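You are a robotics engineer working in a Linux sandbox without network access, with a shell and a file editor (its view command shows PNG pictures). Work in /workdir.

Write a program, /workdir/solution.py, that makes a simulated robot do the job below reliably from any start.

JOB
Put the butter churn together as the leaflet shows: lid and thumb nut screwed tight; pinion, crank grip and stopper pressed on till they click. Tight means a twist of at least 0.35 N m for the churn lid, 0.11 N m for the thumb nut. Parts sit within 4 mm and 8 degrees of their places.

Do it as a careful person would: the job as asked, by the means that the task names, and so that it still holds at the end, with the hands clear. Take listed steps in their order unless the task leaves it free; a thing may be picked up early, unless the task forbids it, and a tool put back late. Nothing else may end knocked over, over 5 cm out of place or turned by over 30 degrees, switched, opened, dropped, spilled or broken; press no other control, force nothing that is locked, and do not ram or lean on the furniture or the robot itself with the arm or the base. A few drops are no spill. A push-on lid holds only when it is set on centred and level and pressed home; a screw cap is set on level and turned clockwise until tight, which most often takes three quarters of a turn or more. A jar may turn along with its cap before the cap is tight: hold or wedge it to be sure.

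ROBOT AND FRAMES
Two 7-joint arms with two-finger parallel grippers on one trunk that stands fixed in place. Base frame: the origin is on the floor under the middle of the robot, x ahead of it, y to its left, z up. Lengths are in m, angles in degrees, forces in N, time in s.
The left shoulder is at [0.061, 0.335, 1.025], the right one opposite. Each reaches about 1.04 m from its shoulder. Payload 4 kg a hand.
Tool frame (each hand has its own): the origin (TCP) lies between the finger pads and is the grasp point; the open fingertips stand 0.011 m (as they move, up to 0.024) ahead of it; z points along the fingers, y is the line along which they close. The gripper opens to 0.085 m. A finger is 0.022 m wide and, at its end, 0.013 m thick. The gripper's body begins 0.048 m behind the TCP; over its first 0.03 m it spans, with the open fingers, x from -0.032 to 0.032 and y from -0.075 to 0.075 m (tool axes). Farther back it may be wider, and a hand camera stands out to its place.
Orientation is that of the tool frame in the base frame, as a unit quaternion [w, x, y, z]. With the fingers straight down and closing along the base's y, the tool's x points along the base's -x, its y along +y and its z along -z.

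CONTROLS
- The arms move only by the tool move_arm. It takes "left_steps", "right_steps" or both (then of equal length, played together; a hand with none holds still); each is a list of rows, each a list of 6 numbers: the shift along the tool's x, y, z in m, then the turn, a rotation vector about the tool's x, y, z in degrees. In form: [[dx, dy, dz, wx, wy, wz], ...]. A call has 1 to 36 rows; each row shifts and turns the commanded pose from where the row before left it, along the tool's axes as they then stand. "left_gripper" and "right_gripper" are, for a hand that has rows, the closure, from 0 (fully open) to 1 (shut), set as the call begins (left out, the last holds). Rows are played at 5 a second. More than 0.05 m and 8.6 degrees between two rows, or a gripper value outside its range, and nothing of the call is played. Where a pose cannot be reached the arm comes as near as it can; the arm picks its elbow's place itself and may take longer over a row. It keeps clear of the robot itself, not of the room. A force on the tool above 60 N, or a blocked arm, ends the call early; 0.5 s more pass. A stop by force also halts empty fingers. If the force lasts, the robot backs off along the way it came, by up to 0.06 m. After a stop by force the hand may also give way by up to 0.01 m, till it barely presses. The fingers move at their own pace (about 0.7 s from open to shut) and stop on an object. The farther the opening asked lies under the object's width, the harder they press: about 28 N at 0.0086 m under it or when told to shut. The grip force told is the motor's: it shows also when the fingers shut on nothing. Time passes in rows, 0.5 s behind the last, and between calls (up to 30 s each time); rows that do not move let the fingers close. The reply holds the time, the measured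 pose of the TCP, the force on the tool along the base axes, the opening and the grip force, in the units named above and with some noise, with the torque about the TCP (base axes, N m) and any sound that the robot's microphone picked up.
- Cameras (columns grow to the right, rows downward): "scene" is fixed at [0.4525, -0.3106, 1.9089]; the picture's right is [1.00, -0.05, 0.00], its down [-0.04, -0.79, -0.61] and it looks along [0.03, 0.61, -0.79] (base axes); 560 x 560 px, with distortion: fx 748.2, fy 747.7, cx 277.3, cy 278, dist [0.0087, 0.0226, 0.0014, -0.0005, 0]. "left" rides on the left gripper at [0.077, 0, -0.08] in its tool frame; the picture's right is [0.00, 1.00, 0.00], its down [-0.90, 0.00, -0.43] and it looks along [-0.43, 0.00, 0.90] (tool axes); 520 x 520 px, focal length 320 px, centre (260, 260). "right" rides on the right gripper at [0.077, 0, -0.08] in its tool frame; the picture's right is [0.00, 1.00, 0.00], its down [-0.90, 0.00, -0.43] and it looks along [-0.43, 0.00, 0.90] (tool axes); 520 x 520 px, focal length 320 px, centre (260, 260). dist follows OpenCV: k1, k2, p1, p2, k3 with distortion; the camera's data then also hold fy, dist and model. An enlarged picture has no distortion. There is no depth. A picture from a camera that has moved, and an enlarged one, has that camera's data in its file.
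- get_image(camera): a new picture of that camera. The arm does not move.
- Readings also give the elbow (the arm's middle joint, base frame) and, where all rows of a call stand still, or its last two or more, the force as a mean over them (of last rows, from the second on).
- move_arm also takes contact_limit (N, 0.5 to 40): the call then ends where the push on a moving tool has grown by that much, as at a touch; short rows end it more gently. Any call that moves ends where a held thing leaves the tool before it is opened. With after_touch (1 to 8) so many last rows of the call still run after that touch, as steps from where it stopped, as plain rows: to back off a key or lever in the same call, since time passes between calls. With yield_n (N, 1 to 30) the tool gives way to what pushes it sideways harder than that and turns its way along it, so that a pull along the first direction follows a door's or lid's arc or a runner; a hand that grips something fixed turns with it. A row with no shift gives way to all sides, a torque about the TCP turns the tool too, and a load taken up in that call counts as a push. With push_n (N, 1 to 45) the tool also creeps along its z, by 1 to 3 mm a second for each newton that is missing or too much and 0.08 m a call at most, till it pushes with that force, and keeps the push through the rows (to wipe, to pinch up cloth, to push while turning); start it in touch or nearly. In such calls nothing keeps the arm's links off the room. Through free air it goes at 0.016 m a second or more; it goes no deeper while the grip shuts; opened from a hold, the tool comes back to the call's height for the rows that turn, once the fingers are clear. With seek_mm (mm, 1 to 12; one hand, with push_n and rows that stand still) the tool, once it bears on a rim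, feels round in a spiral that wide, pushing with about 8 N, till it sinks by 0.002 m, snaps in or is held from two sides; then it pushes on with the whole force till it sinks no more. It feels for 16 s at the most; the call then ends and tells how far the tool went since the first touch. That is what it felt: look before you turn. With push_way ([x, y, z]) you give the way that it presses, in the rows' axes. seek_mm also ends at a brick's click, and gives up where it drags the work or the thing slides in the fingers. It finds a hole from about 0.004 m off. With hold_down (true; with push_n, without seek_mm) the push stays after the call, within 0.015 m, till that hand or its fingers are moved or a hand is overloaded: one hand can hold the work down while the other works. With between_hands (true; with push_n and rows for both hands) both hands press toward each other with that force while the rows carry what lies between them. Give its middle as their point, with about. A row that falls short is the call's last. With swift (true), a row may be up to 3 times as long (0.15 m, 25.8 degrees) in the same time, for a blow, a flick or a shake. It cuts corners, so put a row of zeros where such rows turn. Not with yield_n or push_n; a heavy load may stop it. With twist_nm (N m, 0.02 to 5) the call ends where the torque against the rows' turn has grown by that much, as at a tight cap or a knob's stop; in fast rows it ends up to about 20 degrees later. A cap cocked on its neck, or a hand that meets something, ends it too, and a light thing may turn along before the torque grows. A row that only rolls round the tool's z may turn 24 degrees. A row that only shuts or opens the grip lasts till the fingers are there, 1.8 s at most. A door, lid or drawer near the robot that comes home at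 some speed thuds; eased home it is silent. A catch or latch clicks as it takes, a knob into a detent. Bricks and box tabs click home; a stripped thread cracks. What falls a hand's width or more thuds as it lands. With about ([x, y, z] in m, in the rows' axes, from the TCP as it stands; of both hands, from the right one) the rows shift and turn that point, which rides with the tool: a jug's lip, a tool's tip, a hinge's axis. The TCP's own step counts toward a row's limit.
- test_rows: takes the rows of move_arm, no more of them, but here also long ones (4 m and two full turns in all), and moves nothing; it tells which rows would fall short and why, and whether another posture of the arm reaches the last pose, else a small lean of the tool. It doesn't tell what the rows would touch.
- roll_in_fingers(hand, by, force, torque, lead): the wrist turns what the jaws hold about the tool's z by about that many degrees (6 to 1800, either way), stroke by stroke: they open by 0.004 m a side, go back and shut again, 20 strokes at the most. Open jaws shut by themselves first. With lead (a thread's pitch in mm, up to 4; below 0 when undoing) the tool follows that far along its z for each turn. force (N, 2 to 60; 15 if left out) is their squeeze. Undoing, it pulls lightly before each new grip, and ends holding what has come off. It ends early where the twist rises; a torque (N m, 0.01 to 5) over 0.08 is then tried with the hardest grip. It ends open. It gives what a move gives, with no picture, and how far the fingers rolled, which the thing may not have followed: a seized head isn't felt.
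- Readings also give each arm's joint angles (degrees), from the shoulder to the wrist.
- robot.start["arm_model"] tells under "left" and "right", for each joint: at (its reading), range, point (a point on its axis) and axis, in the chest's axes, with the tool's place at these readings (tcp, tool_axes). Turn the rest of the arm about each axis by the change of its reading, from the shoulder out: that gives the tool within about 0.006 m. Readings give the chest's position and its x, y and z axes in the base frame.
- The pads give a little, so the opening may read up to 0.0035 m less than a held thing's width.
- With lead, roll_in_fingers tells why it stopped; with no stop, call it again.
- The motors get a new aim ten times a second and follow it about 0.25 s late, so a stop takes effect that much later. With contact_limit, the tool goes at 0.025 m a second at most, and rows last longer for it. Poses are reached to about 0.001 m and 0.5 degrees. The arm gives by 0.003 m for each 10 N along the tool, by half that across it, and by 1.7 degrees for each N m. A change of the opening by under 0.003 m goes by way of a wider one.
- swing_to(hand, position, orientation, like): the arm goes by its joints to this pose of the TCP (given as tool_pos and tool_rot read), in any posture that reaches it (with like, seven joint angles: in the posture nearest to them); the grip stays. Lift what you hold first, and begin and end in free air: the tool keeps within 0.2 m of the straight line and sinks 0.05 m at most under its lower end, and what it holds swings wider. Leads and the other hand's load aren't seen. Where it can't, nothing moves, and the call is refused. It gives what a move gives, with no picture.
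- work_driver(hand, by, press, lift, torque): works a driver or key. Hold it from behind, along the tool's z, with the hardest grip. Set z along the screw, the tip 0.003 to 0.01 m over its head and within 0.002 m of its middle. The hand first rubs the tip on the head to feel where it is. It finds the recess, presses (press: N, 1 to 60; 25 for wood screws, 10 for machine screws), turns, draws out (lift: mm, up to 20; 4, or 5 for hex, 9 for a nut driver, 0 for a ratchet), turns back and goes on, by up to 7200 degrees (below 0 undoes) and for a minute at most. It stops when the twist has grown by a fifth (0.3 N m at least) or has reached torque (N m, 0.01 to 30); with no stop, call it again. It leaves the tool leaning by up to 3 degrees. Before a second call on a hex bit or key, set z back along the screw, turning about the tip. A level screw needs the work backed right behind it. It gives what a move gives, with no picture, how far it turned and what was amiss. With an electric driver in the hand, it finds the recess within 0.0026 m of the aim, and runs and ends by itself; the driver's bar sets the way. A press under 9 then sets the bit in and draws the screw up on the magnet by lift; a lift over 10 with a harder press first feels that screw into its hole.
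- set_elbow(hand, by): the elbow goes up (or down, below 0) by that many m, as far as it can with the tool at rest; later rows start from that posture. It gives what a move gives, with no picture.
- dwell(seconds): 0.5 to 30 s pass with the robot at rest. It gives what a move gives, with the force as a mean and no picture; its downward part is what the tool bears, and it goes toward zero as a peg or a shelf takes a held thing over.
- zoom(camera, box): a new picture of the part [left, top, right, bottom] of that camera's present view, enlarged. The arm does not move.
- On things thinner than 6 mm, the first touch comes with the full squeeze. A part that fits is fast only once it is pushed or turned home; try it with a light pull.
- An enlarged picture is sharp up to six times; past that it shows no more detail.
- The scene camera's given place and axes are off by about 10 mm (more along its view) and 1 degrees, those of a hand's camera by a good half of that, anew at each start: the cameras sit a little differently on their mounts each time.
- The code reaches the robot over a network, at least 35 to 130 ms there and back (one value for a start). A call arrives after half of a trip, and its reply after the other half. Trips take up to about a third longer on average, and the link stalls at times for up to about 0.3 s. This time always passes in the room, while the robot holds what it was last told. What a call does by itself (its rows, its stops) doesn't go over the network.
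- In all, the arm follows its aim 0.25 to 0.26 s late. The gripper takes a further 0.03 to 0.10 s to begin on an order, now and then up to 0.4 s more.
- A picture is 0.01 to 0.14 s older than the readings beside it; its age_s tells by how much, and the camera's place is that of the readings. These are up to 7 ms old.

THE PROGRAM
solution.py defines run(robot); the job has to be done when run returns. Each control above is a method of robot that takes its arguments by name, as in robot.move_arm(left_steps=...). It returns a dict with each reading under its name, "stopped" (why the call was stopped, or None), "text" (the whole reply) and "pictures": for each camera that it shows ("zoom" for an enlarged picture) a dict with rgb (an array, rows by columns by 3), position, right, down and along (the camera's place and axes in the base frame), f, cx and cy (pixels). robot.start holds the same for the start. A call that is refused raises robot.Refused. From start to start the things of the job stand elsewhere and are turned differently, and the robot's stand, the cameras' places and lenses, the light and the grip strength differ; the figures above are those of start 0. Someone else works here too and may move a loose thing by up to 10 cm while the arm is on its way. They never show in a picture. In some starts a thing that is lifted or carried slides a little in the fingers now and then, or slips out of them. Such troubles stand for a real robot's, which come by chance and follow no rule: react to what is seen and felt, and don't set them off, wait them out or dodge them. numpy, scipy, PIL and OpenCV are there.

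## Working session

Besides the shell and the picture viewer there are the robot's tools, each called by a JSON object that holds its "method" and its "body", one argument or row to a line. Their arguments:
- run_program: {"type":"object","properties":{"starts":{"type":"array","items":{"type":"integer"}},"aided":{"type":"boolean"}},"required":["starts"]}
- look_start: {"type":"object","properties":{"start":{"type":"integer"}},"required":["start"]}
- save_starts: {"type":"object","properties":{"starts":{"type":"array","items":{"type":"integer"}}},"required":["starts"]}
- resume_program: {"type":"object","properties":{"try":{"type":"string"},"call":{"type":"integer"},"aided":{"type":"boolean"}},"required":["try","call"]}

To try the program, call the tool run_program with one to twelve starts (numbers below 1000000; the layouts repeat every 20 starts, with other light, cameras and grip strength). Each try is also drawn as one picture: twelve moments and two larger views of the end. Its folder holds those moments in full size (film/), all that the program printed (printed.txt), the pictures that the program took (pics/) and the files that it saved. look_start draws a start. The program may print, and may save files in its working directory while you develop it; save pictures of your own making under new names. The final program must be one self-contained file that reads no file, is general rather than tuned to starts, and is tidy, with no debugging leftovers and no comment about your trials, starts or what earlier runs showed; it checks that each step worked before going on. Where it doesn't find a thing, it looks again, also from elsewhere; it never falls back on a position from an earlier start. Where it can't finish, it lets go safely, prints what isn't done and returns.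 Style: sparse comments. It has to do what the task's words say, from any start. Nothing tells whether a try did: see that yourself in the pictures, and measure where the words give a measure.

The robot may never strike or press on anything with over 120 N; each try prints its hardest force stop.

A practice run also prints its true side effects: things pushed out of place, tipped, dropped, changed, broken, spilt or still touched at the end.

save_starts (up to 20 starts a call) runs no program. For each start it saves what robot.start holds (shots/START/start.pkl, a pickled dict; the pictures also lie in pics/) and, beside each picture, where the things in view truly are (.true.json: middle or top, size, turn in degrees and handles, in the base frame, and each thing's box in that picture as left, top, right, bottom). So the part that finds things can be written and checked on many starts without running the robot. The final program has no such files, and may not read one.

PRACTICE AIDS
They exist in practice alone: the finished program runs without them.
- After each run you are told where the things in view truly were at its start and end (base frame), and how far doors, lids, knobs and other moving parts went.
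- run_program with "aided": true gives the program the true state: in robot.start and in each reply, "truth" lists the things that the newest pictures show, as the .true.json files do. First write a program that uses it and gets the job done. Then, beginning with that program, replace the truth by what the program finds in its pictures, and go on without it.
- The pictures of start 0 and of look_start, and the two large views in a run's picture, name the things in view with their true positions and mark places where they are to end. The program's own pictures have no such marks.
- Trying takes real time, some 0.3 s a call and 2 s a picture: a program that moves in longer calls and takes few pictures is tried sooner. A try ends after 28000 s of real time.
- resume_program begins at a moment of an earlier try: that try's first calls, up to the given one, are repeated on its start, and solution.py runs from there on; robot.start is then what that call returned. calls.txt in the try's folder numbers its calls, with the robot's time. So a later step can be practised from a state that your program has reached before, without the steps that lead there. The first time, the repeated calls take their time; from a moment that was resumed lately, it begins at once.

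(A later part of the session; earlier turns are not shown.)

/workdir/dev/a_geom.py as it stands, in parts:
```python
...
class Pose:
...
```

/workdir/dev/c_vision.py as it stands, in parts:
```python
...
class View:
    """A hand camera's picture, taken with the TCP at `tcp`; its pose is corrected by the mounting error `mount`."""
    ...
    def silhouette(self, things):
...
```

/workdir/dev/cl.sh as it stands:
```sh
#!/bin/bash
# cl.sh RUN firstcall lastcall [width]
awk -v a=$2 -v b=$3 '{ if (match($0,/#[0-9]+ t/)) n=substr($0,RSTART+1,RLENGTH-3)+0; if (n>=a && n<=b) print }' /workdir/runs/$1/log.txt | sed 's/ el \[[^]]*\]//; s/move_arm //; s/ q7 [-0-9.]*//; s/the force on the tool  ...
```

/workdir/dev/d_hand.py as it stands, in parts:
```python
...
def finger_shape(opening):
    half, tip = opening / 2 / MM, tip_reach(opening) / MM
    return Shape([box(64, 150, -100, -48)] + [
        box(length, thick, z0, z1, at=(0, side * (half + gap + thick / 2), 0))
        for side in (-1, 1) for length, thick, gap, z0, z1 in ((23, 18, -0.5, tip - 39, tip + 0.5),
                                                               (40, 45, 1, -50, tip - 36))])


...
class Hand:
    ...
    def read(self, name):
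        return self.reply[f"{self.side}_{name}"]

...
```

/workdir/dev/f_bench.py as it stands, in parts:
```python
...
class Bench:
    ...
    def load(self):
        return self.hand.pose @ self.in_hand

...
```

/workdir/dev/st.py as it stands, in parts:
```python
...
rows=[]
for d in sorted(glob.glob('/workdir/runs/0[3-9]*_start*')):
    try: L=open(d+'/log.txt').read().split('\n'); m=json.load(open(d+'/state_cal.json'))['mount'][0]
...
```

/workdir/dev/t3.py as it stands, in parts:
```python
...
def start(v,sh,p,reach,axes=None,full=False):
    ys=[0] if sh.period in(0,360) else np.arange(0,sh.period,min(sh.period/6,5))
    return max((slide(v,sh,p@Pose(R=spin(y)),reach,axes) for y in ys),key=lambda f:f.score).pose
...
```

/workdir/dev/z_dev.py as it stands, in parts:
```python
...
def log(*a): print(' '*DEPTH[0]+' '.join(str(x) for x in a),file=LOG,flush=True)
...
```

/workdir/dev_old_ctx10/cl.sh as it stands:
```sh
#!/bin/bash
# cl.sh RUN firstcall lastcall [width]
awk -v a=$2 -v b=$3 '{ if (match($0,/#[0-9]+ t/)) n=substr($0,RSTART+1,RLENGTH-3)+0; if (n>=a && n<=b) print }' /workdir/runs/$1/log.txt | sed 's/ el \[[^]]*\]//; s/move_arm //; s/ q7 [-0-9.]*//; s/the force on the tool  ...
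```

{"method": "run_program", "body": {
  "starts": [214,218,219,201,60,131],
  "aided": true
}}

```text
start 214: the program ran to its end; ended at 614 s after 296 calls; force stops 0; side effects: none; picture: runs/055_start214/film.png
truly, at the start (base frame, m): churn jar middle [0.538, 0.544, 0.802], turned -23.0 degrees; churn dasher middle [0.403, 0.639, 0.829], turned 51.0 degrees; shaft bush middle [0.389, 0.528, 0.75], turned 39.0 degrees; drive gear middle [0.281, 0.589, 0.752], turned 37.0 degrees; churn crank middle [0.481, 0.319, 0.756], turned -32.0 degrees; churn lid middle [0.691, 0.356, 0.782], turned -23.0 degrees; pinion gear middle [0.431, 0.481, 0.75], turned 23.0 degrees; thumb nut middle [0.562, 0.294, 0.751], turned 55.0 degrees; crank grip middle [0.78, 0.287, 0.762], turned 18.0 degrees; stopper middle [0.285, 0.668, 0.754], turned 50.0 degrees; dasher block middle [0.403, 0.639, 0.754], turned 51.0 degrees
truly, at the end (base frame, m): churn jar middle [0.538, 0.543, 0.802], turned -26.0 degrees; churn dasher middle [0.563, 0.532, 0.828], turned 24.0 degrees; shaft bush middle [0.562, 0.531, 0.883], turned 33.0 degrees; drive gear middle [0.595, 0.515, 0.906], turned 11.0 degrees; churn crank middle [0.622, 0.501, 0.934], turned -27.0 degrees; churn lid middle [0.562, 0.531, 0.896], turned -26.0 degrees; pinion gear middle [0.563, 0.532, 0.904], turned 40.0 degrees; thumb nut middle [0.595, 0.515, 0.942], turned -49.0 degrees; crank grip middle [0.649, 0.488, 0.951], turned 31.0 degrees; stopper middle [0.532, 0.546, 0.885], turned 5.0 degrees; dasher block middle [0.403, 0.639, 0.754], turned 51.0 degrees
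The churn is put together.

start 218: the program ran to its end; ended at 672 s after 330 calls; force stops 0; side effects: none; picture: runs/055_start218/film.png
truly, at the start (base frame, m): churn jar middle [0.548, 0.502, 0.802], turned -38.0 degrees; churn dasher middle [0.384, 0.6, 0.829], turned 65.0 degrees; shaft bush middle [0.407, 0.444, 0.75], turned 12.0 degrees; drive gear middle [0.226, 0.617, 0.752], turned 68.0 degrees; churn crank middle [0.483, 0.377, 0.756], turned -32.0 degrees; churn lid middle [0.699, 0.403, 0.782], turned -30.0 degrees; pinion gear middle [0.302, 0.521, 0.75], turned 12.0 degrees; thumb nut middle [0.664, 0.303, 0.751], turned 52.0 degrees; crank grip middle [0.574, 0.263, 0.762], turned 67.0 degrees; stopper middle [0.41, 0.691, 0.754], turned 70.0 degrees; dasher block middle [0.384, 0.6, 0.754], turned 65.0 degrees
truly, at the end (base frame, m): churn jar middle [0.55, 0.503, 0.802], turned -39.0 degrees; churn dasher middle [0.571, 0.486, 0.828], turned 42.0 degrees; shaft bush middle [0.571, 0.486, 0.883], turned 4.0 degrees; drive gear middle [0.599, 0.464, 0.906], turned 27.0 degrees; churn crank middle [0.622, 0.443, 0.934], turned -40.0 degrees; churn lid middle [0.571, 0.486, 0.896], turned -39.0 degrees; pinion gear middle [0.571, 0.486, 0.904], turned -9.0 degrees; thumb nut middle [0.599, 0.463, 0.942], turned -65.0 degrees; crank grip middle [0.646, 0.424, 0.951], turned 87.0 degrees; stopper middle [0.545, 0.507, 0.885], turned 19.0 degrees; dasher block middle [0.384, 0.6, 0.754], turned 65.0 degrees
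The churn is put together.

start 219: the program ran to its end; ended at 613 s after 293 calls; force stops 0; side effects: none; picture: runs/055_start219/film.png
truly, at the start (base frame, m): churn jar middle [0.53, 0.545, 0.802], turned -56.0 degrees; churn dasher middle [0.457, 0.681, 0.829], turned 34.0 degrees; shaft bush middle [0.399, 0.464, 0.75], turned 71.0 degrees; drive gear middle [0.253, 0.634, 0.752], turned 75.0 degrees; churn crank middle [0.512, 0.306, 0.756], turned -54.0 degrees; churn lid middle [0.693, 0.347, 0.782], turned -12.0 degrees; pinion gear middle [0.382, 0.541, 0.75], turned 78.0 degrees; thumb nut middle [0.594, 0.26, 0.751], turned 48.0 degrees; crank grip middle [0.66, 0.181, 0.762], turned 16.0 degrees; stopper middle [0.317, 0.674, 0.754], turned 66.0 degrees; dasher block middle [0.457, 0.681, 0.754], turned 34.0 degrees
truly, at the end (base frame, m): churn jar middle [0.532, 0.546, 0.802], turned -59.0 degrees; churn dasher middle [0.546, 0.523, 0.828], turned 13.0 degrees; shaft bush middle [0.546, 0.523, 0.883], turned 42.0 degrees; drive gear middle [0.564, 0.492, 0.906], turned 9.0 degrees; churn crank middle [0.578, 0.465, 0.934], turned -62.0 degrees; churn lid middle [0.546, 0.523, 0.896], turned -60.0 degrees; pinion gear middle [0.546, 0.523, 0.904], turned 29.0 degrees; thumb nut middle [0.564, 0.492, 0.942], turned -51.0 degrees; crank grip middle [0.593, 0.438, 0.951], turned 35.0 degrees; stopper middle [0.529, 0.553, 0.885], turned -4.0 degrees
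The churn is put together.

start 201: the program ran to its end; ended at 628 s after 297 calls; force stops 0; side effects: none; picture: runs/055_start201/film.png
truly, at the start (base frame, m): churn jar middle [0.516, 0.508, 0.802], turned -27.0 degrees; churn dasher middle [0.478, 0.706, 0.829], turned 63.0 degrees; shaft bush middle [0.437, 0.431, 0.75], turned 46.0 degrees; drive gear middle [0.307, 0.642, 0.752], turned 51.0 degrees; churn crank middle [0.533, 0.284, 0.756], turned -44.0 degrees; churn lid middle [0.701, 0.392, 0.782], turned -45.0 degrees; pinion gear middle [0.339, 0.543, 0.75], turned 77.0 degrees; thumb nut middle [0.651, 0.267, 0.751], turned 40.0 degrees; crank grip middle [0.79, 0.261, 0.762], turned 11.0 degrees; stopper middle [0.451, 0.785, 0.754], turned 11.0 degrees; dasher block middle [0.478, 0.706, 0.754], turned 63.0 degrees; churn leaflet middle [0.769, 0.737, 0.873], turned -41.0 degrees
truly, at the end (base frame, m): churn jar middle [0.52, 0.509, 0.802], turned -29.0 degrees; churn dasher middle [0.543, 0.496, 0.828], turned 42.0 degrees; shaft bush middle [0.543, 0.496, 0.883], turned 42.0 degrees; drive gear middle [0.574, 0.479, 0.906], turned 12.0 degrees; churn crank middle [0.602, 0.464, 0.934], turned -29.0 degrees; churn lid middle [0.543, 0.496, 0.896], turned -28.0 degrees; pinion gear middle [0.543, 0.496, 0.904], turned 64.0 degrees; thumb nut middle [0.575, 0.479, 0.942], turned -62.0 degrees; crank grip middle [0.629, 0.45, 0.951], turned 31.0 degrees; stopper middle [0.513, 0.511, 0.885], turned -26.0 degrees
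The churn is put together.

start 60: the program ran to its end; ended at 832 s after 438 calls; force stops 0; side effects: none; picture: runs/055_start60/film.png
truly, at the start (base frame, m): churn jar middle [0.559, 0.545, 0.802], turned -41.0 degrees; churn dasher middle [0.431, 0.673, 0.829], turned 10.0 degrees; shaft bush middle [0.323, 0.51, 0.75], turned 50.0 degrees; drive gear middle [0.275, 0.688, 0.752], turned 51.0 degrees; churn crank middle [0.519, 0.332, 0.756], turned -53.0 degrees; churn lid middle [0.679, 0.374, 0.782], turned -22.0 degrees; pinion gear middle [0.406, 0.561, 0.75], turned 73.0 degrees; thumb nut middle [0.602, 0.255, 0.751], turned 55.0 degrees; crank grip middle [0.802, 0.265, 0.762], turned 57.0 degrees; stopper middle [0.377, 0.773, 0.754], turned 35.0 degrees; dasher block middle [0.431, 0.673, 0.754], turned 10.0 degrees; churn leaflet middle [0.736, 0.722, 0.873], turned -66.0 degrees
truly, at the end (base frame, m): churn jar middle [0.568, 0.547, 0.802], turned -46.0 degrees; churn dasher middle [0.586, 0.528, 0.828], turned -16.0 degrees; shaft bush middle [0.586, 0.528, 0.883], turned 25.0 degrees; drive gear middle [0.611, 0.503, 0.906], turned 14.0 degrees; churn crank middle [0.632, 0.48, 0.934], turned -47.0 degrees; churn lid middle [0.586, 0.528, 0.896], turned -45.0 degrees; pinion gear middle [0.586, 0.528, 0.904], turned -1.0 degrees; thumb nut middle [0.611, 0.502, 0.942], turned -40.0 degrees; crank grip middle [0.653, 0.458, 0.951], turned -94.0 degrees; stopper middle [0.562, 0.552, 0.885], turned -20.0 degrees; dasher block middle [0.431, 0.673, 0.754], turned 10.0 degrees
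The churn is put together.
bush@162:L it left the fingers; pinion@199:L it left the fingers; pinion@216:L it left the fingers; grip@358:L it left the fingers; grip@377:L it left the fingers

start 131: the program ran to its end; ended at 628 s after 286 calls; force stops 0; side effects: none; picture: runs/055_start131/film.png
truly, at the start (base frame, m): churn jar middle [0.579, 0.514, 0.802], turned -38.0 degrees; churn dasher middle [0.437, 0.593, 0.829], turned 42.0 degrees; shaft bush middle [0.459, 0.49, 0.75], turned 18.0 degrees; drive gear middle [0.32, 0.637, 0.752], turned 66.0 degrees; churn crank middle [0.465, 0.374, 0.756], turned -42.0 degrees; churn lid middle [0.707, 0.355, 0.782], turned 3.0 degrees; pinion gear middle [0.307, 0.545, 0.75], turned 66.0 degrees; thumb nut middle [0.621, 0.277, 0.751], turned 54.0 degrees; crank grip middle [0.589, 0.205, 0.762], turned 70.0 degrees; stopper middle [0.372, 0.57, 0.754], turned 41.0 degrees; dasher block middle [0.437, 0.593, 0.754], turned 42.0 degrees; churn leaflet middle [0.743, 0.652, 0.873], turned -56.0 degrees
truly, at the end (base frame, m): churn jar middle [0.581, 0.513, 0.802], turned -48.0 degrees; churn dasher middle [0.599, 0.493, 0.828], turned 21.0 degrees; shaft bush middle [0.599, 0.493, 0.883], turned 5.0 degrees; drive gear middle [0.622, 0.466, 0.906], turned 6.0 degrees; churn crank middle [0.642, 0.442, 0.934], turned -50.0 degrees; churn lid middle [0.599, 0.493, 0.896], turned -49.0 degrees; pinion gear middle [0.599, 0.493, 0.904], turned 43.0 degrees; thumb nut middle [0.622, 0.466, 0.942], turned -40.0 degrees; crank grip middle [0.662, 0.419, 0.951], turned 90.0 degrees; stopper middle [0.576, 0.519, 0.885], turned -8.0 degrees; dasher block middle [0.437, 0.593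, 0.754], turned 42.0 degrees
The churn is put together.
```

```bash
cd /workdir; sed -i "s/0\[3-9\]\*_start\*/'+sys.argv[1]+'_start*/" dev/st.py; python3 dev/st.py 055 | sed -n 17,22p; grep -h "^SURVEY" runs/055*/log.txt; for s in 131 60 219; do grep "TRUTH churn jar" runs/055_start$s/log.txt | awk '{printf "%s,%s/%s ", $4,$5,$7}'; echo; done; rm -rf runs/055*/pics
```

```text
055_start219 [ 3.9000e+00  7.4075e+02  1.5000e-01 -1.0000e-01  1.0000e-01 -4.5000e-01
  0.0000e+00]
055_start60 [-1.4130e+01  7.3965e+02  4.0000e-02 -2.0000e-01 -3.5000e-01  4.0000e-01
  0.0000e+00]
055_start218 [-1.3860e+01  7.4034e+02  1.1000e-01 -5.5000e-01  4.0000e-01 -1.9000e-01
  0.0000e+00]
SURVEY jar:0.9/-0 block:1.6 bush:0.6 nut:1.9 gear:0.5 lid:1.1/0 dasher:1.6 pinion:0.2 crank:1.2/-0 stopper:0.8 grip:2.3
SURVEY jar:0.3/-0 block:1.8 nut:0.5 bush:0.9 gear:0.4 pinion:0.3 stopper:0.7 crank:0.4/-0 lid:1.1/0 dasher:1.8 grip:0.6
SURVEY jar:0.7/-0 block:0.9 bush:0.7 nut:0.9 gear:0.6 lid:1.1/0 crank:0.6/0 dasher:0.9 pinion:0.9 grip:1.2 stopper:0.5
SURVEY block:0.5 jar:0.6/-0 bush:0.5 nut:0.5 lid:1.2/0 pinion:0.6 dasher:0.5 gear:0.4 stopper:1.2 grip:0.4 crank:0.9/-0
SURVEY block:1.4 jar:0.8/0 gear:1.2 nut:0.8 crank:1.1/0 bush:0.9 dasher:1.3 lid:0.9/-0 pinion:0.8 grip:0.8 stopper:0.9
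SURVEY jar:0.8/-0 block:0.9 nut:1.4 bush:0.8 lid:0.5/-0 crank:1.0/-0 gear:1.0 pinion:0.8 dasher:0.9 grip:0.6 stopper:1.1
[0.579,,0.514,/-38.0 [0.58,,0.515,/-43.0 [0.58,,0.515,/-43.0 [0.58,,0.515,/-43.0 [0.58,,0.515,/-43.0 [0.58,,0.515,/-43.0 [0.581,,0.513,/-48.0 [0.581,,0.513,/-48.0 [0.581,,0.513,/-48.0 
[0.559,,0.545,/-41.0 [0.568,,0.548,/-46.0 [0.568,,0.548,/-46.0 [0.568,,0.548,/-46.0 [0.568,,0.548,/-46.0 [0.568,,0.548,/-45.0 [0.568,,0.548,/-47.0 [0.568,,0.547,/-47.0 [0.568,,0.547,/-46.0 
[0.53,,0.545,/-56.0 [0.531,,0.546,/-56.0 [0.531,,0.546,/-56.0 [0.531,,0.546,/-56.0 [0.531,,0.546,/-56.0 [0.531,,0.546,/-56.0 [0.532,,0.546,/-59.0 [0.532,,0.546,/-59.0 [0.532,,0.546,/-59.0 
numpy/lib/_function_base_impl.py:3065: RuntimeWarning: invalid value encountered in divide
  c /= stddev[:, None]
numpy/lib/_function_base_impl.py:3066: RuntimeWarning: invalid value encountered in divide
  c /= stddev[None, :]
```

{"method": "save_starts", "body": {
  "starts": [1020,1021,1022,1023,1024,1025,1026,1027,1028,1029,1030,1031,1032,1033,1034,1035,1036,1037,1038,1039]
}}

```text
shots/1020: start.pkl, pics/000_scene.true.json, pics/000_right.true.json, pics/000_left.true.json
shots/1021: start.pkl, pics/000_scene.true.json, pics/000_right.true.json, pics/000_left.true.json
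shots/1022: start.pkl, pics/000_scene.true.json, pics/000_right.true.json, pics/000_left.true.json
shots/1023: start.pkl, pics/000_scene.true.json, pics/000_right.true.json, pics/000_left.true.json
shots/1024: start.pkl, pics/000_scene.true.json, pics/000_right.true.json, pics/000_left.true.json
shots/1025: start.pkl, pics/000_scene.true.json, pics/000_right.true.json, pics/000_left.true.json
shots/1026: start.pkl, pics/000_scene.true.json, pics/000_right.true.json, pics/000_left.true.json
shots/1027: start.pkl, pics/000_scene.true.json, pics/000_right.true.json, pics/000_left.true.json
shots/1028: start.pkl, pics/000_scene.true.json, pics/000_right.true.json, pics/000_left.true.json
shots/1029: start.pkl, pics/000_scene.true.json, pics/000_right.true.json, pics/000_left.true.json
shots/1030: start.pkl, pics/000_scene.true.json, pics/000_right.true.json, pics/000_left.true.json
shots/1031: start.pkl, pics/000_scene.true.json, pics/000_right.true.json, pics/000_left.true.json
shots/1032: start.pkl, pics/000_scene.true.json, pics/000_right.true.json, pics/000_left.true.json
shots/1033: start.pkl, pics/000_scene.true.json, pics/000_right.true.json, pics/000_left.true.json
shots/1034: start.pkl, pics/000_scene.true.json, pics/000_right.true.json, pics/000_left.true.json
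shots/1035: start.pkl, pics/000_scene.true.json, pics/000_right.true.json, pics/000_left.true.json
shots/1036: start.pkl, pics/000_scene.true.json, pics/000_right.true.json, pics/000_left.true.json
shots/1037: start.pkl, pics/000_scene.true.json, pics/000_right.true.json, pics/000_left.true.json
shots/1038: start.pkl, pics/000_scene.true.json, pics/000_right.true.json, pics/000_left.true.json
shots/1039: start.pkl, pics/000_scene.true.json, pics/000_right.true.json, pics/000_left.true.json
```

{"method": "save_starts", "body": {
  "starts": [1040,1041,1042,1043,1044,1045,1046,1047,1048,1049,1050,1051,1052,1053,1054,1055,1056,1057,1058,1059]
}}

```text
shots/1040: start.pkl, pics/000_scene.true.json, pics/000_right.true.json, pics/000_left.true.json
shots/1041: start.pkl, pics/000_scene.true.json, pics/000_right.true.json, pics/000_left.true.json
shots/1042: start.pkl, pics/000_scene.true.json, pics/000_right.true.json, pics/000_left.true.json
shots/1043: start.pkl, pics/000_scene.true.json, pics/000_right.true.json, pics/000_left.true.json
shots/1044: start.pkl, pics/000_scene.true.json, pics/000_right.true.json, pics/000_left.true.json
shots/1045: start.pkl, pics/000_scene.true.json, pics/000_right.true.json, pics/000_left.true.json
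shots/1046: start.pkl, pics/000_scene.true.json, pics/000_right.true.json, pics/000_left.true.json
shots/1047: start.pkl, pics/000_scene.true.json, pics/000_right.true.json, pics/000_left.true.json
shots/1048: start.pkl, pics/000_scene.true.json, pics/000_right.true.json, pics/000_left.true.json
shots/1049: start.pkl, pics/000_scene.true.json, pics/000_right.true.json, pics/000_left.true.json
shots/1050: start.pkl, pics/000_scene.true.json, pics/000_right.true.json, pics/000_left.true.json
shots/1051: start.pkl, pics/000_scene.true.json, pics/000_right.true.json, pics/000_left.true.json
shots/1052: start.pkl, pics/000_scene.true.json, pics/000_right.true.json, pics/000_left.true.json
shots/1053: start.pkl, pics/000_scene.true.json, pics/000_right.true.json, pics/000_left.true.json
shots/1054: start.pkl, pics/000_scene.true.json, pics/000_right.true.json, pics/000_left.true.json
shots/1055: start.pkl, pics/000_scene.true.json, pics/000_right.true.json, pics/000_left.true.json
shots/1056: start.pkl, pics/000_scene.true.json, pics/000_right.true.json, pics/000_left.true.json
shots/1057: start.pkl, pics/000_scene.true.json, pics/000_right.true.json, pics/000_left.true.json
shots/1058: start.pkl, pics/000_scene.true.json, pics/000_right.true.json, pics/000_left.true.json
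shots/1059: start.pkl, pics/000_scene.true.json, pics/000_right.true.json, pics/000_left.true.json
```

{"method": "save_starts", "body": {
  "starts": [1060,1061,1062,1063,1064,1065,1066,1067,1068,1069,1070,1071,1072,1073,1074,1075,1076,1077,1078,1079]
}}

```text
shots/1060: start.pkl, pics/000_scene.true.json, pics/000_right.true.json, pics/000_left.true.json
shots/1061: start.pkl, pics/000_scene.true.json, pics/000_right.true.json, pics/000_left.true.json
shots/1062: start.pkl, pics/000_scene.true.json, pics/000_right.true.json, pics/000_left.true.json
shots/1063: start.pkl, pics/000_scene.true.json, pics/000_right.true.json, pics/000_left.true.json
shots/1064: start.pkl, pics/000_scene.true.json, pics/000_right.true.json, pics/000_left.true.json
shots/1065: start.pkl, pics/000_scene.true.json, pics/000_right.true.json, pics/000_left.true.json
shots/1066: start.pkl, pics/000_scene.true.json, pics/000_right.true.json, pics/000_left.true.json
shots/1067: start.pkl, pics/000_scene.true.json, pics/000_right.true.json, pics/000_left.true.json
shots/1068: start.pkl, pics/000_scene.true.json, pics/000_right.true.json, pics/000_left.true.json
shots/1069: start.pkl, pics/000_scene.true.json, pics/000_right.true.json, pics/000_left.true.json
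shots/1070: start.pkl, pics/000_scene.true.json, pics/000_right.true.json, pics/000_left.true.json
shots/1071: start.pkl, pics/000_scene.true.json, pics/000_right.true.json, pics/000_left.true.json
shots/1072: start.pkl, pics/000_scene.true.json, pics/000_right.true.json, pics/000_left.true.json
shots/1073: start.pkl, pics/000_scene.true.json, pics/000_right.true.json, pics/000_left.true.json
shots/1074: start.pkl, pics/000_scene.true.json, pics/000_right.true.json, pics/000_left.true.json
shots/1075: start.pkl, pics/000_scene.true.json, pics/000_right.true.json, pics/000_left.true.json
shots/1076: start.pkl, pics/000_scene.true.json, pics/000_right.true.json, pics/000_left.true.json
shots/1077: start.pkl, pics/000_scene.true.json, pics/000_right.true.json, pics/000_left.true.json
shots/1078: start.pkl, pics/000_scene.true.json, pics/000_right.true.json, pics/000_left.true.json
shots/1079: start.pkl, pics/000_scene.true.json, pics/000_right.true.json, pics/000_left.true.json
```

{"method": "save_starts", "body": {
  "starts": [1080,1081,1082,1083,1084,1085,1086,1087,1088,1089,1090,1091,1092,1093,1094,1095,1096,1097,1098,1099]
}}

```text
shots/1080: start.pkl, pics/000_scene.true.json, pics/000_right.true.json, pics/000_left.true.json
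shots/1081: start.pkl, pics/000_scene.true.json, pics/000_right.true.json, pics/000_left.true.json
shots/1082: start.pkl, pics/000_scene.true.json, pics/000_right.true.json, pics/000_left.true.json
shots/1083: start.pkl, pics/000_scene.true.json, pics/000_right.true.json, pics/000_left.true.json
shots/1084: start.pkl, pics/000_scene.true.json, pics/000_right.true.json, pics/000_left.true.json
shots/1085: start.pkl, pics/000_scene.true.json, pics/000_right.true.json, pics/000_left.true.json
shots/1086: start.pkl, pics/000_scene.true.json, pics/000_right.true.json, pics/000_left.true.json
shots/1087: start.pkl, pics/000_scene.true.json, pics/000_right.true.json, pics/000_left.true.json
shots/1088: start.pkl, pics/000_scene.true.json, pics/000_right.true.json, pics/000_left.true.json
shots/1089: start.pkl, pics/000_scene.true.json, pics/000_right.true.json, pics/000_left.true.json
shots/1090: start.pkl, pics/000_scene.true.json, pics/000_right.true.json, pics/000_left.true.json
shots/1091: start.pkl, pics/000_scene.true.json, pics/000_right.true.json, pics/000_left.true.json
shots/1092: start.pkl, pics/000_scene.true.json, pics/000_right.true.json, pics/000_left.true.json
shots/1093: start.pkl, pics/000_scene.true.json, pics/000_right.true.json, pics/000_left.true.json
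shots/1094: start.pkl, pics/000_scene.true.json, pics/000_right.true.json, pics/000_left.true.json
shots/1095: start.pkl, pics/000_scene.true.json, pics/000_right.true.json, pics/000_left.true.json
shots/1096: start.pkl, pics/000_scene.true.json, pics/000_right.true.json, pics/000_left.true.json
shots/1097: start.pkl, pics/000_scene.true.json, pics/000_right.true.json, pics/000_left.true.json
shots/1098: start.pkl, pics/000_scene.true.json, pics/000_right.true.json, pics/000_left.true.json
shots/1099: start.pkl, pics/000_scene.true.json, pics/000_right.true.json, pics/000_left.true.json
```

```bash
cd /workdir && cat > dev/scr.py <<'E'
exec(open('/workdir/dev/off.py').read())
rows={}
for f in sorted(glob.glob('/workdir/shots/1[0-9][0-9][0-9]/start.pkl')):
    s=pickle.load(open(f,'rb')); p=s['pictures']['left']; rgb=np.float32(p['rgb'])
    v=View(p,np.array(s['left_tool_pos']),Pose()); d=(np.array(p['position'])-v.told.p)@v.told.R*1e3
    g=rgb.mean(2); top=rgb[:300]; med=np.median(top,axis=(0,1))
    lap=g-cv2.GaussianBlur(g,(0,0),1.5); grad=np.hypot(cv2.Sobel(g,5,1,0),cv2.Sobel(g,5,0,1)); g2=cv2.GaussianBlur(g,(0,0),2); grad2=np.hypot(cv2.Sobel(g2,5,1,0),cv2.Sobel(g2,5,0,1))
    m=grad2>np.percentile(grad2,98)
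    fing=(v.silhouette([(finger_shape(0.085),v.tool)])>0); dark=g<45
    rows[int(f.split('/')[-2])]=dict(along=d[2],q1=s['left_joint angles'][0],q2=s['left_joint angles'][1],rq1=s['right_joint angles'][0],bright=med.mean(),sat=(top.max(2)>252).mean()*100,rg=100*np.log(med[0]/med[1]),bg=100*np.log(med[2]/med[1]),noise=np.median(np.abs(lap[:300])),sharp=np.percentile(grad,99.7)/np.percentile(grad2,99.7),f=p['f'],x=s['left_tool_pos'][0],y=s['left_tool_pos'][1],z=s['left_tool_pos'][2],chest=s['chest position'][2],fingdark=(dark&~fing)[300:].mean()*100)
for k in rows[1000]:
    o=sorted(rows,key=lambda n:rows[n][k]); print(k,'med %.2f'%rows[o[len(o)//2]][k],'low',*['%d:%.2f'%(n,rows[n][k]) for n in o[:3]],'high',*['%d:%.2f'%(n,rows[n][k]) for n in o[-3:]])
E
python3 dev/scr.py; rm -rf shots/1???/pics
```

```text
along med -0.17 low 1014:-0.99 1007:-0.97 1084:-0.92 high 1066:0.45 1004:0.50 1028:6.35
q1 med -6.40 low 1034:-68.10 1099:-41.20 1020:-38.80 high 1068:22.60 1019:29.60 1044:45.30
q2 med 15.80 low 1034:-18.70 1099:-5.90 1079:-5.30 high 1077:32.00 1057:32.40 1062:35.00
rq1 med 49.00 low 1094:44.80 1078:45.50 1057:45.60 high 1047:53.70 1005:54.00 1013:54.10
bright med 143.33 low 1043:106.67 1023:107.33 1034:107.33 high 1029:182.33 1068:186.00 1065:203.67
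sat med 0.03 low 1001:0.00 1002:0.00 1003:0.00 high 1068:2.55 1029:6.31 1065:8.08
rg med 1.56 low 1016:-12.57 1063:-11.01 1038:-10.20 high 1078:7.91 1088:8.00 1025:10.70
bg med -4.03 low 1083:-26.66 1025:-15.68 1059:-11.20 high 1016:5.37 1001:7.66 1038:7.89
noise med 0.66 low 1091:0.51 1014:0.51 1098:0.52 high 1033:0.89 1069:0.92 1020:0.94
sharp med 2.40 low 1035:1.73 1071:1.80 1034:1.82 high 1094:3.08 1042:3.11 1054:3.15
f med 320.00 low 1000:320.00 1001:320.00 1002:320.00 high 1097:320.00 1098:320.00 1099:320.00
x med 0.43 low 1034:0.27 1099:0.30 1079:0.30 high 1057:0.51 1005:0.52 1062:0.53
y med 0.53 low 1034:0.37 1044:0.44 1080:0.45 high 1088:0.62 1021:0.62 1091:0.63
z med 1.07 low 1009:1.01 1077:1.01 1046:1.01 high 1084:1.12 1051:1.12 1019:1.12
chest med 1.02 low 1005:1.02 1010:1.02 1013:1.02 high 1045:1.02 1049:1.02 1062:1.03
fingdark med 0.92 low 1078:0.14 1068:0.19 1009:0.19 high 1022:2.63 1034:2.87 1008:3.19
```

{"method": "run_program", "body": {
  "starts": [1028,1034,1044,1065,1083,1035,1016],
  "aided": true
}}

```text
start 1028: the program ran to its end; ended at 816 s after 417 calls; force stops 0; side effects: none; picture: runs/060_start1028/film.png
truly, at the start (base frame, m): churn jar middle [0.551, 0.511, 0.802], turned -21.0 degrees; churn dasher middle [0.444, 0.679, 0.829], turned 41.0 degrees; shaft bush middle [0.344, 0.449, 0.75], turned 15.0 degrees; drive gear middle [0.309, 0.644, 0.752], turned 23.0 degrees; churn crank middle [0.485, 0.312, 0.756], turned -21.0 degrees; churn lid middle [0.678, 0.367, 0.782], turned 3.0 degrees; pinion gear middle [0.404, 0.586, 0.75], turned 19.0 degrees; thumb nut middle [0.585, 0.275, 0.751], turned 50.0 degrees; crank grip middle [0.783, 0.302, 0.762], turned 41.0 degrees; stopper middle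 [0.334, 0.731, 0.754], turned 74.0 degrees; dasher block middle [0.444, 0.679, 0.754], turned 41.0 degrees
truly, at the end (base frame, m): churn jar middle [0.552, 0.51, 0.802], turned -24.0 degrees; churn dasher middle [0.576, 0.499, 0.828], turned 16.0 degrees; shaft bush middle [0.576, 0.499, 0.883], turned 16.0 degrees; drive gear middle [0.61, 0.487, 0.906], turned 12.0 degrees; churn crank middle [0.639, 0.478, 0.934], turned -17.0 degrees; churn lid middle [0.577, 0.499, 0.896], turned -20.0 degrees; pinion gear middle [0.576, 0.499, 0.904], turned -10.0 degrees; thumb nut middle [0.61, 0.487, 0.942], turned -45.0 degrees; crank grip middle [0.669, 0.469, 0.951], turned 25.0 degrees; stopper middle [0.545, 0.511, 0.885], turned 36.0 degrees
The churn is put together.
gear@217:L the fingers are empty; gear@218:L it left the fingers; grip@354:L it left the fingers

start 1034: the program ran to its end; ended at 713 s after 343 calls; force stops 0; side effects: none; picture: runs/060_start1034/film.png
truly, at the start (base frame, m): churn jar middle [0.538, 0.544, 0.802], turned -23.0 degrees; churn dasher middle [0.403, 0.639, 0.829], turned 50.0 degrees; shaft bush middle [0.389, 0.528, 0.75], turned 39.0 degrees; drive gear middle [0.281, 0.589, 0.752], turned 37.0 degrees; churn crank middle [0.481, 0.319, 0.756], turned -32.0 degrees; churn lid middle [0.691, 0.356, 0.782], turned -23.0 degrees; pinion gear middle [0.432, 0.481, 0.75], turned 23.0 degrees; thumb nut middle [0.562, 0.294, 0.751], turned 55.0 degrees; crank grip middle [0.78, 0.287, 0.762], turned 18.0 degrees; stopper middle [0.285, 0.668, 0.754], turned 50.0 degrees
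truly, at the end (base frame, m): churn jar middle [0.54, 0.546, 0.802], turned -31.0 degrees; churn dasher middle [0.563, 0.532, 0.828], turned 30.0 degrees; shaft bush middle [0.563, 0.532, 0.883], turned 11.0 degrees; drive gear middle [0.592, 0.512, 0.906], turned 9.0 degrees; churn crank middle [0.617, 0.494, 0.934], turned -35.0 degrees; churn lid middle [0.563, 0.532, 0.896], turned -35.0 degrees; pinion gear middle [0.563, 0.532, 0.904], turned -21.0 degrees; thumb nut middle [0.592, 0.512, 0.942], turned -61.0 degrees; crank grip middle [0.642, 0.477, 0.951], turned 32.0 degrees; stopper middle [0.535, 0.552, 0.885], turned -4.0 degrees; dasher block middle [0.403, 0.639, 0.754], turned 50.0 degrees
The churn is put together.
pinion@137:L the fingers are empty; pinion@138:L it left the fingers; pinion@162:L it left the fingers

start 1044: the program ran to its end; ended at 629 s after 285 calls; force stops 0; side effects: none; picture: runs/060_start1044/film.png
truly, at the start (base frame, m): churn jar middle [0.562, 0.542, 0.802], turned -17.0 degrees; churn dasher middle [0.425, 0.644, 0.829], turned 74.0 degrees; shaft bush middle [0.358, 0.429, 0.75], turned 74.0 degrees; drive gear middle [0.299, 0.68, 0.752], turned 55.0 degrees; churn crank middle [0.561, 0.274, 0.756], turned 3.0 degrees; churn lid middle [0.681, 0.406, 0.782], turned -34.0 degrees; pinion gear middle [0.429, 0.482, 0.75], turned 82.0 degrees; thumb nut middle [0.734, 0.306, 0.751], turned 8.0 degrees; crank grip middle [0.66, 0.157, 0.762], turned 79.0 degrees; stopper middle [0.327, 0.612, 0.754], turned 32.0 degrees; dasher block middle [0.425, 0.644, 0.754], turned 74.0 degrees
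truly, at the end (base frame, m): churn jar middle [0.563, 0.54, 0.802], turned -25.0 degrees; churn dasher middle [0.587, 0.53, 0.828], turned 46.0 degrees; shaft bush middle [0.587, 0.53, 0.883], turned 68.0 degrees; drive gear middle [0.62, 0.514, 0.906], turned 1.0 degrees; churn crank middle [0.647, 0.501, 0.934], turned -26.0 degrees; churn lid middle [0.587, 0.529, 0.896], turned -26.0 degrees; pinion gear middle [0.587, 0.53, 0.904], turned 67.0 degrees; thumb nut middle [0.62, 0.514, 0.942], turned -100.0 degrees; crank grip middle [0.675, 0.487, 0.951], turned 114.0 degrees; stopper middle [0.557, 0.544, 0.885], turned -3.0 degrees; dasher block middle [0.425, 0.644, 0.754], turned 74.0 degrees
The churn is put together.

start 1065: the program ran to its end; ended at 890 s after 571 calls; force stops 0; side effects: none; picture: runs/060_start1065/film.png
truly, at the start (base frame, m): churn jar middle [0.577, 0.522, 0.802], turned -26.0 degrees; churn dasher middle [0.409, 0.611, 0.829], turned 72.0 degrees; shaft bush middle [0.459, 0.426, 0.75], turned 28.0 degrees; drive gear middle [0.305, 0.648, 0.752], turned 33.0 degrees; churn crank middle [0.539, 0.301, 0.756], turned -50.0 degrees; churn lid middle [0.683, 0.368, 0.782], turned -27.0 degrees; pinion gear middle [0.349, 0.521, 0.75], turned 49.0 degrees; thumb nut middle [0.61, 0.241, 0.751], turned 29.0 degrees; crank grip middle [0.82, 0.335, 0.762], turned 49.0 degrees; stopper middle [0.328, 0.719, 0.754], turned 75.0 degrees; dasher block middle [0.409, 0.611, 0.754], turned 72.0 degrees; churn leaflet middle [0.697, 0.76, 0.873], turned -47.0 degrees
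truly, at the end (base frame, m): churn jar middle [0.578, 0.522, 0.802], turned -26.0 degrees; churn dasher middle [0.602, 0.511, 0.828], turned 54.0 degrees; shaft bush middle [0.602, 0.51, 0.883], turned 33.0 degrees; drive gear middle [0.36, 0.619, 0.757], turned 57.0 degrees; churn crank middle [0.539, 0.301, 0.756], turned -50.0 degrees; churn lid middle [0.602, 0.51, 0.896], turned -25.0 degrees; pinion gear middle [0.602, 0.511, 0.904], turned 47.0 degrees; thumb nut middle [0.61, 0.241, 0.751], turned 29.0 degrees; crank grip middle [0.82, 0.335, 0.762], turned 49.0 degrees; stopper middle [0.328, 0.719, 0.754], turned 75.0 degrees; dasher block middle [0.408, 0.61, 0.754], turned 72.0 degrees
Stopped: it is nowhere to be seen. Not fitted: gear, crank, nut, grip, stopper
gear@151:L it left the fingers; gear@166:L it left the fingers; gear@196:T it is not where it was; gear@235:T it is not where it was; gear@274:T it is not where it was; gear@311:T it is not where it was; gear@355:T it is not where it was; gear@391:T it is nowhere to be seen; gear@420:T it is nowhere to be seen; gear@450:T it is nowhere to be seen; gear@479:T it is nowhere to be seen; gear@513:T it is nowhere to be seen; gear@541:T it is nowhere to be seen; gear@570:T it is nowhere to be seen

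start 1083: the program ran to its end; ended at 580 s after 271 calls; force stops 0; side effects: none; picture: runs/060_start1083/film.png
truly, at the start (base frame, m): churn jar middle [0.5, 0.498, 0.802], turned -43.0 degrees; churn dasher middle [0.504, 0.675, 0.829], turned 28.0 degrees; shaft bush middle [0.323, 0.487, 0.75], turned 31.0 degrees; drive gear middle [0.276, 0.625, 0.752], turned 40.0 degrees; churn crank middle [0.583, 0.3, 0.756], turned -61.0 degrees; churn lid middle [0.716, 0.381, 0.782], turned -35.0 degrees; pinion gear middle [0.402, 0.657, 0.75], turned 23.0 degrees; thumb nut middle [0.517, 0.287, 0.751], turned 30.0 degrees; crank grip middle [0.617, 0.214, 0.762], turned 52.0 degrees; stopper middle [0.472, 0.752, 0.754], turned 75.0 degrees; dasher block middle [0.504, 0.675, 0.754], turned 28.0 degrees
truly, at the end (base frame, m): churn jar middle [0.503, 0.497, 0.802], turned -47.0 degrees; churn dasher middle [0.521, 0.478, 0.828], turned 2.0 degrees; shaft bush middle [0.521, 0.478, 0.883], turned -9.0 degrees; drive gear middle [0.546, 0.452, 0.906], turned 1.0 degrees; churn crank middle [0.566, 0.428, 0.934], turned -48.0 degrees; churn lid middle [0.521, 0.478, 0.896], turned -47.0 degrees; pinion gear middle [0.521, 0.478, 0.904], turned -11.0 degrees; thumb nut middle [0.546, 0.451, 0.942], turned -74.0 degrees; crank grip middle [0.586, 0.406, 0.951], turned 74.0 degrees; stopper middle [0.498, 0.502, 0.885], turned 19.0 degrees
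The churn is put together.

start 1035: the program ran to its end; ended at 665 s after 315 calls; force stops 0; side effects: none; picture: runs/060_start1035/film.png
truly, at the start (base frame, m): churn jar middle [0.52, 0.503, 0.802], turned -17.0 degrees; churn dasher middle [0.458, 0.659, 0.829], turned 42.0 degrees; shaft bush middle [0.344, 0.557, 0.75], turned 47.0 degrees; drive gear middle [0.372, 0.627, 0.752], turned 52.0 degrees; churn crank middle [0.616, 0.344, 0.756], turned -54.0 degrees; churn lid middle [0.753, 0.417, 0.782], turned 10.0 degrees; pinion gear middle [0.334, 0.457, 0.75], turned 41.0 degrees; thumb nut middle [0.614, 0.239, 0.751], turned 51.0 degrees; crank grip middle [0.739, 0.22, 0.762], turned 27.0 degrees; stopper middle [0.329, 0.685, 0.754], turned 81.0 degrees; dasher block middle [0.458, 0.659, 0.754], turned 42.0 degrees
truly, at the end (base frame, m): churn jar middle [0.52, 0.503, 0.802], turned -20.0 degrees; churn dasher middle [0.546, 0.494, 0.828], turned 20.0 degrees; shaft bush middle [0.546, 0.494, 0.883], turned 17.0 degrees; drive gear middle [0.578, 0.481, 0.906], turned 21.0 degrees; churn crank middle [0.607, 0.47, 0.934], turned -21.0 degrees; churn lid middle [0.545, 0.494, 0.896], turned -23.0 degrees; pinion gear middle [0.546, 0.494, 0.904], turned 23.0 degrees; thumb nut middle [0.579, 0.48, 0.942], turned -46.0 degrees; crank grip middle [0.635, 0.458, 0.951], turned 47.0 degrees; stopper middle [0.514, 0.507, 0.885], turned 50.0 degrees; dasher block middle [0.458, 0.659, 0.754], turned 42.0 degrees
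The churn is put together.
bush@132:T the fingers missed it; bush@136:T it is not where it was

start 1016: the program ran to its end; ended at 641 s after 306 calls; force stops 0; side effects: none; picture: runs/060_start1016/film.png
truly, at the start (base frame, m): churn jar middle [0.513, 0.526, 0.802], turned -60.0 degrees; churn dasher middle [0.402, 0.619, 0.829], turned 49.0 degrees; shaft bush middle [0.422, 0.459, 0.75], turned 71.0 degrees; drive gear middle [0.283, 0.602, 0.752], turned 24.0 degrees; churn crank middle [0.511, 0.282, 0.756], turned -34.0 degrees; churn lid middle [0.668, 0.368, 0.782], turned -56.0 degrees; pinion gear middle [0.379, 0.423, 0.75], turned 39.0 degrees; thumb nut middle [0.664, 0.237, 0.751], turned 66.0 degrees; crank grip middle [0.638, 0.162, 0.762], turned 82.0 degrees; stopper middle [0.359, 0.702, 0.754], turned 63.0 degrees; dasher block middle [0.402, 0.619, 0.754], turned 49.0 degrees; churn leaflet middle [0.753, 0.753, 0.873], turned -51.0 degrees
truly, at the end (base frame, m): churn jar middle [0.517, 0.525, 0.802], turned -65.0 degrees; churn dasher middle [0.528, 0.501, 0.828], turned 25.0 degrees; shaft bush middle [0.528, 0.501, 0.883], turned 34.0 degrees; drive gear middle [0.542, 0.468, 0.906], turned -34.0 degrees; churn crank middle [0.554, 0.439, 0.934], turned -68.0 degrees; churn lid middle [0.528, 0.501, 0.896], turned -67.0 degrees; pinion gear middle [0.528, 0.501, 0.904], turned 10.0 degrees; thumb nut middle [0.542, 0.468, 0.942], turned -23.0 degrees; crank grip middle [0.566, 0.411, 0.951], turned 114.0 degrees; stopper middle [0.515, 0.532, 0.885], turned -13.0 degrees; dasher block middle [0.402, 0.621, 0.754], turned 49.0 degrees
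The churn is put together.
```

```bash
cd /workdir; bash dev/cl.sh 060_start1065 145 236 170 | grep -v "^ *#\|locate gear.*s=0.[0-3]" | head -50; cat dev/ov.py; grep -n -A14 "^PARTS" dev/b2_parts.py | cut -c1-170; grep -n -B1 -A8 '"gear": Shape\|def gear' dev/b2_parts.py | head -24
```

```text
 grip gear s=0.85 skew 0.3 (0.6,0.0,-36.4 yaw -4.8 tilt 0.3) True
> set_on gear
! set_on Lost('it left the fingers')
> find gear
 > search gear
  locate gear Fit(564.2,752.8,764.4 yaw 42.1 tilt 128.7) s=0.58
  locate gear Fit(573.5,742.8,764.2 yaw 44.0 tilt 128.7) s=0.59
  locate gear Fit(577.6,817.5,766.3 yaw 127.3 tilt 90.1) s=0.47
  locate gear Fit(569.4,810.5,765.4 yaw -44.9 tilt 89.4) s=0.48
  locate gear Fit(332.4,640.1,739.3 yaw -1.3 tilt 0.0) s=0.90
  locate gear Fit(332.4,639.0,763.5 yaw 178.9 tilt 179.4) s=0.43
  locate gear Fit(332.5,639.0,763.2 yaw -84.1 tilt 179.4) s=0.43
  locate gear Fit(332.4,639.0,763.5 yaw -1.1 tilt 179.4) s=0.43
  locate gear Fit(332.5,638.9,763.0 yaw 96.1 tilt 179.5) s=0.43
  locate gear Fit(493.5,829.2,764.2 yaw 41.9 tilt 128.2) s=0.46
  locate gear Fit(493.4,829.1,764.3 yaw 42.4 tilt 128.2) s=0.45
  locate gear Fit(509.9,865.2,765.6 yaw 144.6 tilt 86.4) s=0.50
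  locate gear Fit(507.0,861.4,765.6 yaw 142.5 tilt 86.3) s=0.52
  scan gear:0.90@332,640,t0#157
  AT gear (332.4,640.1,739.3 yaw -1.3 tilt 0.0) mid [0.3324 0.6401 0.7518]
  TRUTH drive gear [0.332, 0.64, 0.752] 40.0 tilt 0 [0.74, 0.765]
 < search [] 
> pick gear
 locate gear Fit(332.3,639.6,738.8 yaw -1.3 tilt 0.1) s=0.85
 locate gear Fit(332.1,639.6,739.3 yaw -1.4 tilt 0.0) s=0.83
 AT gear (332.1,639.6,739.3 yaw -1.4 tilt 0.0) mid [0.3321 0.6396 0.7518]
 TRUTH drive gear [0.332, 0.64, 0.752] 40.0 tilt 0 [0.74, 0.765]
 grip gear s=0.88 skew 0.3 (0.1,-0.1,-35.4 yaw -11.5 tilt 0.3) True
> set_on gear
! set_on Lost('it left the fingers')
> find gear
 > search gear
  locate gear Fit(569.5,812.1,766.1 yaw 139.5 tilt 90.4) s=0.45
  locate gear Fit(362.1,619.2,739.3 yaw 1.9 tilt 0.0) s=0.54
  locate gear Fit(362.4,618.7,762.3 yaw -178.5 tilt 179.6) s=0.44
  locate gear Fit(362.4,618.7,762.4 yaw -95.4 tilt 179.6) s=0.45
  locate gear Fit(362.4,618.7,762.3 yaw 1.5 tilt 179.6) s=0.44
  locate gear Fit(362.4,618.7,762.4 yaw 84.6 tilt 179.6) s=0.45
  locate gear Fit(579.7,921.0,765.2 yaw 41.9 tilt 131.3) s=0.40
  locate gear Fit(580.0,920.3,765.5 yaw 44.7 tilt 131.5) s=0.40
  locate gear Fit(588.9,935.9,765.1 yaw 17.0 tilt 130.2) s=0.45
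  locate gear Fit(594.8,941.4,765.3 yaw 43.9 tilt 130.3) s=0.42
  locate gear Fit(642.8,1089.7,765.0 yaw 2.1 tilt 129.9) s=0.43
  locate gear Fit(628.1,1084.7,766.2 yaw -17.6 tilt 89.9) s=0.54
  locate gear Fit(647.1,1071.5,766.3 yaw 151.7 tilt 89.5) s=0.40
  locate gear Fit(629.2,1085.8,766.1 yaw 146.4 tilt 90.1) s=0.44
  scan gear:0.51@362,619,t0#173
  locate gear Fit(369.9,621.9,764.0 yaw 12.5 tilt 129.6) s=0.40
  scan gear:0.35@360,620,t130#180
  locate gear Fit(580.1,787.6,764.5 yaw -102.9 tilt 130.0) s=0.40
#!/usr/bin/env python3
# ov.py run [first last | n,n,n] -> v/a.png overlays of last fits per picture
import sys,pickle,cv2,glob,numpy as np
run=glob.glob('/workdir/runs/'+sys.argv[1]+'*')[0]; S=pickle.load(open(run+'/snap.pkl','rb'))
files=sorted(glob.glob(run+'/pics/*_zoom.png'),key=lambda f:int(f.split('/')[-1].split('_')[0]))
ns=[int(l.split()[0]) for l in open(run+'/calls.txt') if l.split()[-1]=='zoom']
F=dict(zip(ns[::-1],files[::-1])); ns=sorted(F)
if len(sys.argv)>3: ns=[n for n in ns if int(sys.argv[2])<=n<=int(sys.argv[3])]
elif len(sys.argv)>2: ns=[int(x) for x in sys.argv[2].split(',')]
ims=[]
for n in ns:
    im=cv2.imread(F[n]); last={}
    for s in S:
        if s['n']==n and (s['name'] not in last or s['score']>last[s['name']]['score']-0.05): last[s['name']]=s
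    for s in last.values():
        for U in s['U']:
            for u in U: cv2.circle(im,(int(round(float(u[0]))),int(round(float(u[1])))),1,(0,255,0),-1)
    cv2.putText(im,f'{n} '+' '.join(f"{k} {s['score']:.2f}" for k,s in last.items()),(5,22),0,0.7,(0,255,255),2)
    ims.append(im)
c=min(len(ims),3 if len(ims)<=6 else 4); sz=520 if len(ims)<=3 else 440 if len(ims)<=6 else 360
ims=[cv2.resize(i,(sz,sz),interpolation=cv2.INTER_AREA) for i in ims]
while len(ims)%c: ims.append(ims[0]*0)
cv2.imwrite('/workdir/v/a.png',np.vstack([np.hstack(ims[i:i+c]) for i in range(0,len(ims),c)]))
57:PARTS = {
58-    "dasher": Part((8, 0, 130), (8, 0, 140), (62, 99), -1, [(0, 102), (45, 78), (22, 90), (-22, 90)]),
59-    "lid": Part((30, 0, 20.5), (30, 0, 29), (5, 3), 40, [(0, 99)]),
60-    "bush": Part((26.8, 0, 13), (26.8, 0, 16), (20, 6), 12, [(0, 90), (0, 65), (0, 180)]),
61-    "pinion": Part((18.7, 0, 9.5), (18.7, 0, 14.5), (20, 6), 20, [(0, 90), (18, 90), (0, 180)]),
62-    "gear": Part((22, 0, 11), (50, 0, 4), (20, 6), 56, [(0, 130), (0, 90), (0, 180)]),
63-    "crank": Part((14, 25, 2), (8, 60, 27), (10, 8), 32, [(90, 90), (-90, 90)]),
64-    "nut": Part((27.7, 0, 10), (27.7, 0, 15.5), (4, 1.8), 16, [(0, 90), (15, 90), (0, 63), (15, 63), (0, 180)]),
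65-    "grip": Part((26, 0, 24), (26, 0, 33), (35, 6), 8, [(0, 84), (0, 180)]),
66-    "stopper": Part((21, 0, 12), (21, 0, 18), (20, 6), 8, [(0, 90), (0, 180)]),
67-}
68-ORDER = tuple(PARTS)
69-PRESSED, SCREWED = ("pinion", "grip", "stopper"), ("lid", "nut")
70-LID_TWIST, NUT_TWIST = 0.5, 0.165
71-BLOCK_FOOT, LID_TIGHT, NUT_PITCH, NUT_TRAVEL = 8 * MM, 113 * MM, 1.25, 6.5 * MM
21-                     *cog(10, 9.35, 11.1, 0.7, 0.24, 0, 8.1, bore=6)], 36),
22:    "gear": Shape([Lathe([(11, 8), (11, 25)], [(4.3, 8), (4.3, 25)]),
23-                   *cog(26, 24.7, 26.9, 0.79, 0.24, 0, 8, bore=4.3)], 360 / 26),
24-    "crank": Shape([Lathe([(11, 0), (11, 12)], [(5.3, 0), (4.2, 1), (4.2, 12)]),
25-                    Lathe([(10.9, 0), (10.9, 12), (4, 12), (4, 30.4), (2.4, 32)], at=(60, 0, 0)),
26-                    box(44, 13.4, 0.4, 11.4, at=(30, 0, 0))], 360),
27-    "nut": Shape([Lathe([(8.9, 0), (8.9, 8.9)], [(5.5, 0), (4, 1.5), (4, 8.9)]),
28-                  *cog(12, 12.85, 13.8, 0.98, 0.22, 8.9, 22)], 30),
29-    "grip": Shape([Lathe([(9.5, 0), (9.5, 21.7), (13, 29.1), (13, 38.5), (7.9, 44)],
30-                         [(5.5, 0), (4.1, 1.5), (4.1, 20)])]),
```

```bash
cd /workdir && bash dev/cl.sh 060_start1065 180 200 170 | grep -v "^ *#\|locate gear.*s=0.[0-3]" | tail -14; python3 dev/ov.py 060_start1065 173,180,196
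```

```text
 > search gear
  locate gear Fit(600.1,816.2,739.3 yaw -1.4 tilt 0.0) s=0.42
  locate gear Fit(583.2,786.4,765.5 yaw -89.6 tilt 130.1) s=0.42
  locate gear Fit(522.3,795.8,764.9 yaw 41.1 tilt 129.9) s=0.63
  locate gear Fit(537.0,780.0,765.0 yaw 44.8 tilt 129.7) s=0.63
  locate gear Fit(494.6,868.3,766.2 yaw -34.5 tilt 89.4) s=0.42
  locate gear Fit(362.2,619.4,739.3 yaw 1.9 tilt 0.0) s=0.55
  locate gear Fit(360.4,619.0,761.1 yaw -178.7 tilt 179.6) s=0.43
  locate gear Fit(360.3,619.0,760.8 yaw -81.6 tilt 179.7) s=0.44
  locate gear Fit(360.4,619.0,761.1 yaw 1.3 tilt 179.6) s=0.43
  locate gear Fit(360.3,619.0,760.8 yaw 98.4 tilt 179.7) s=0.44
  locate gear Fit(642.8,665.5,764.9 yaw 44.2 tilt 129.8) s=0.65
  locate gear Fit(646.3,661.5,765.0 yaw 43.8 tilt 130.0) s=0.65
  scan gear:0.50@362,619,t0#202
```

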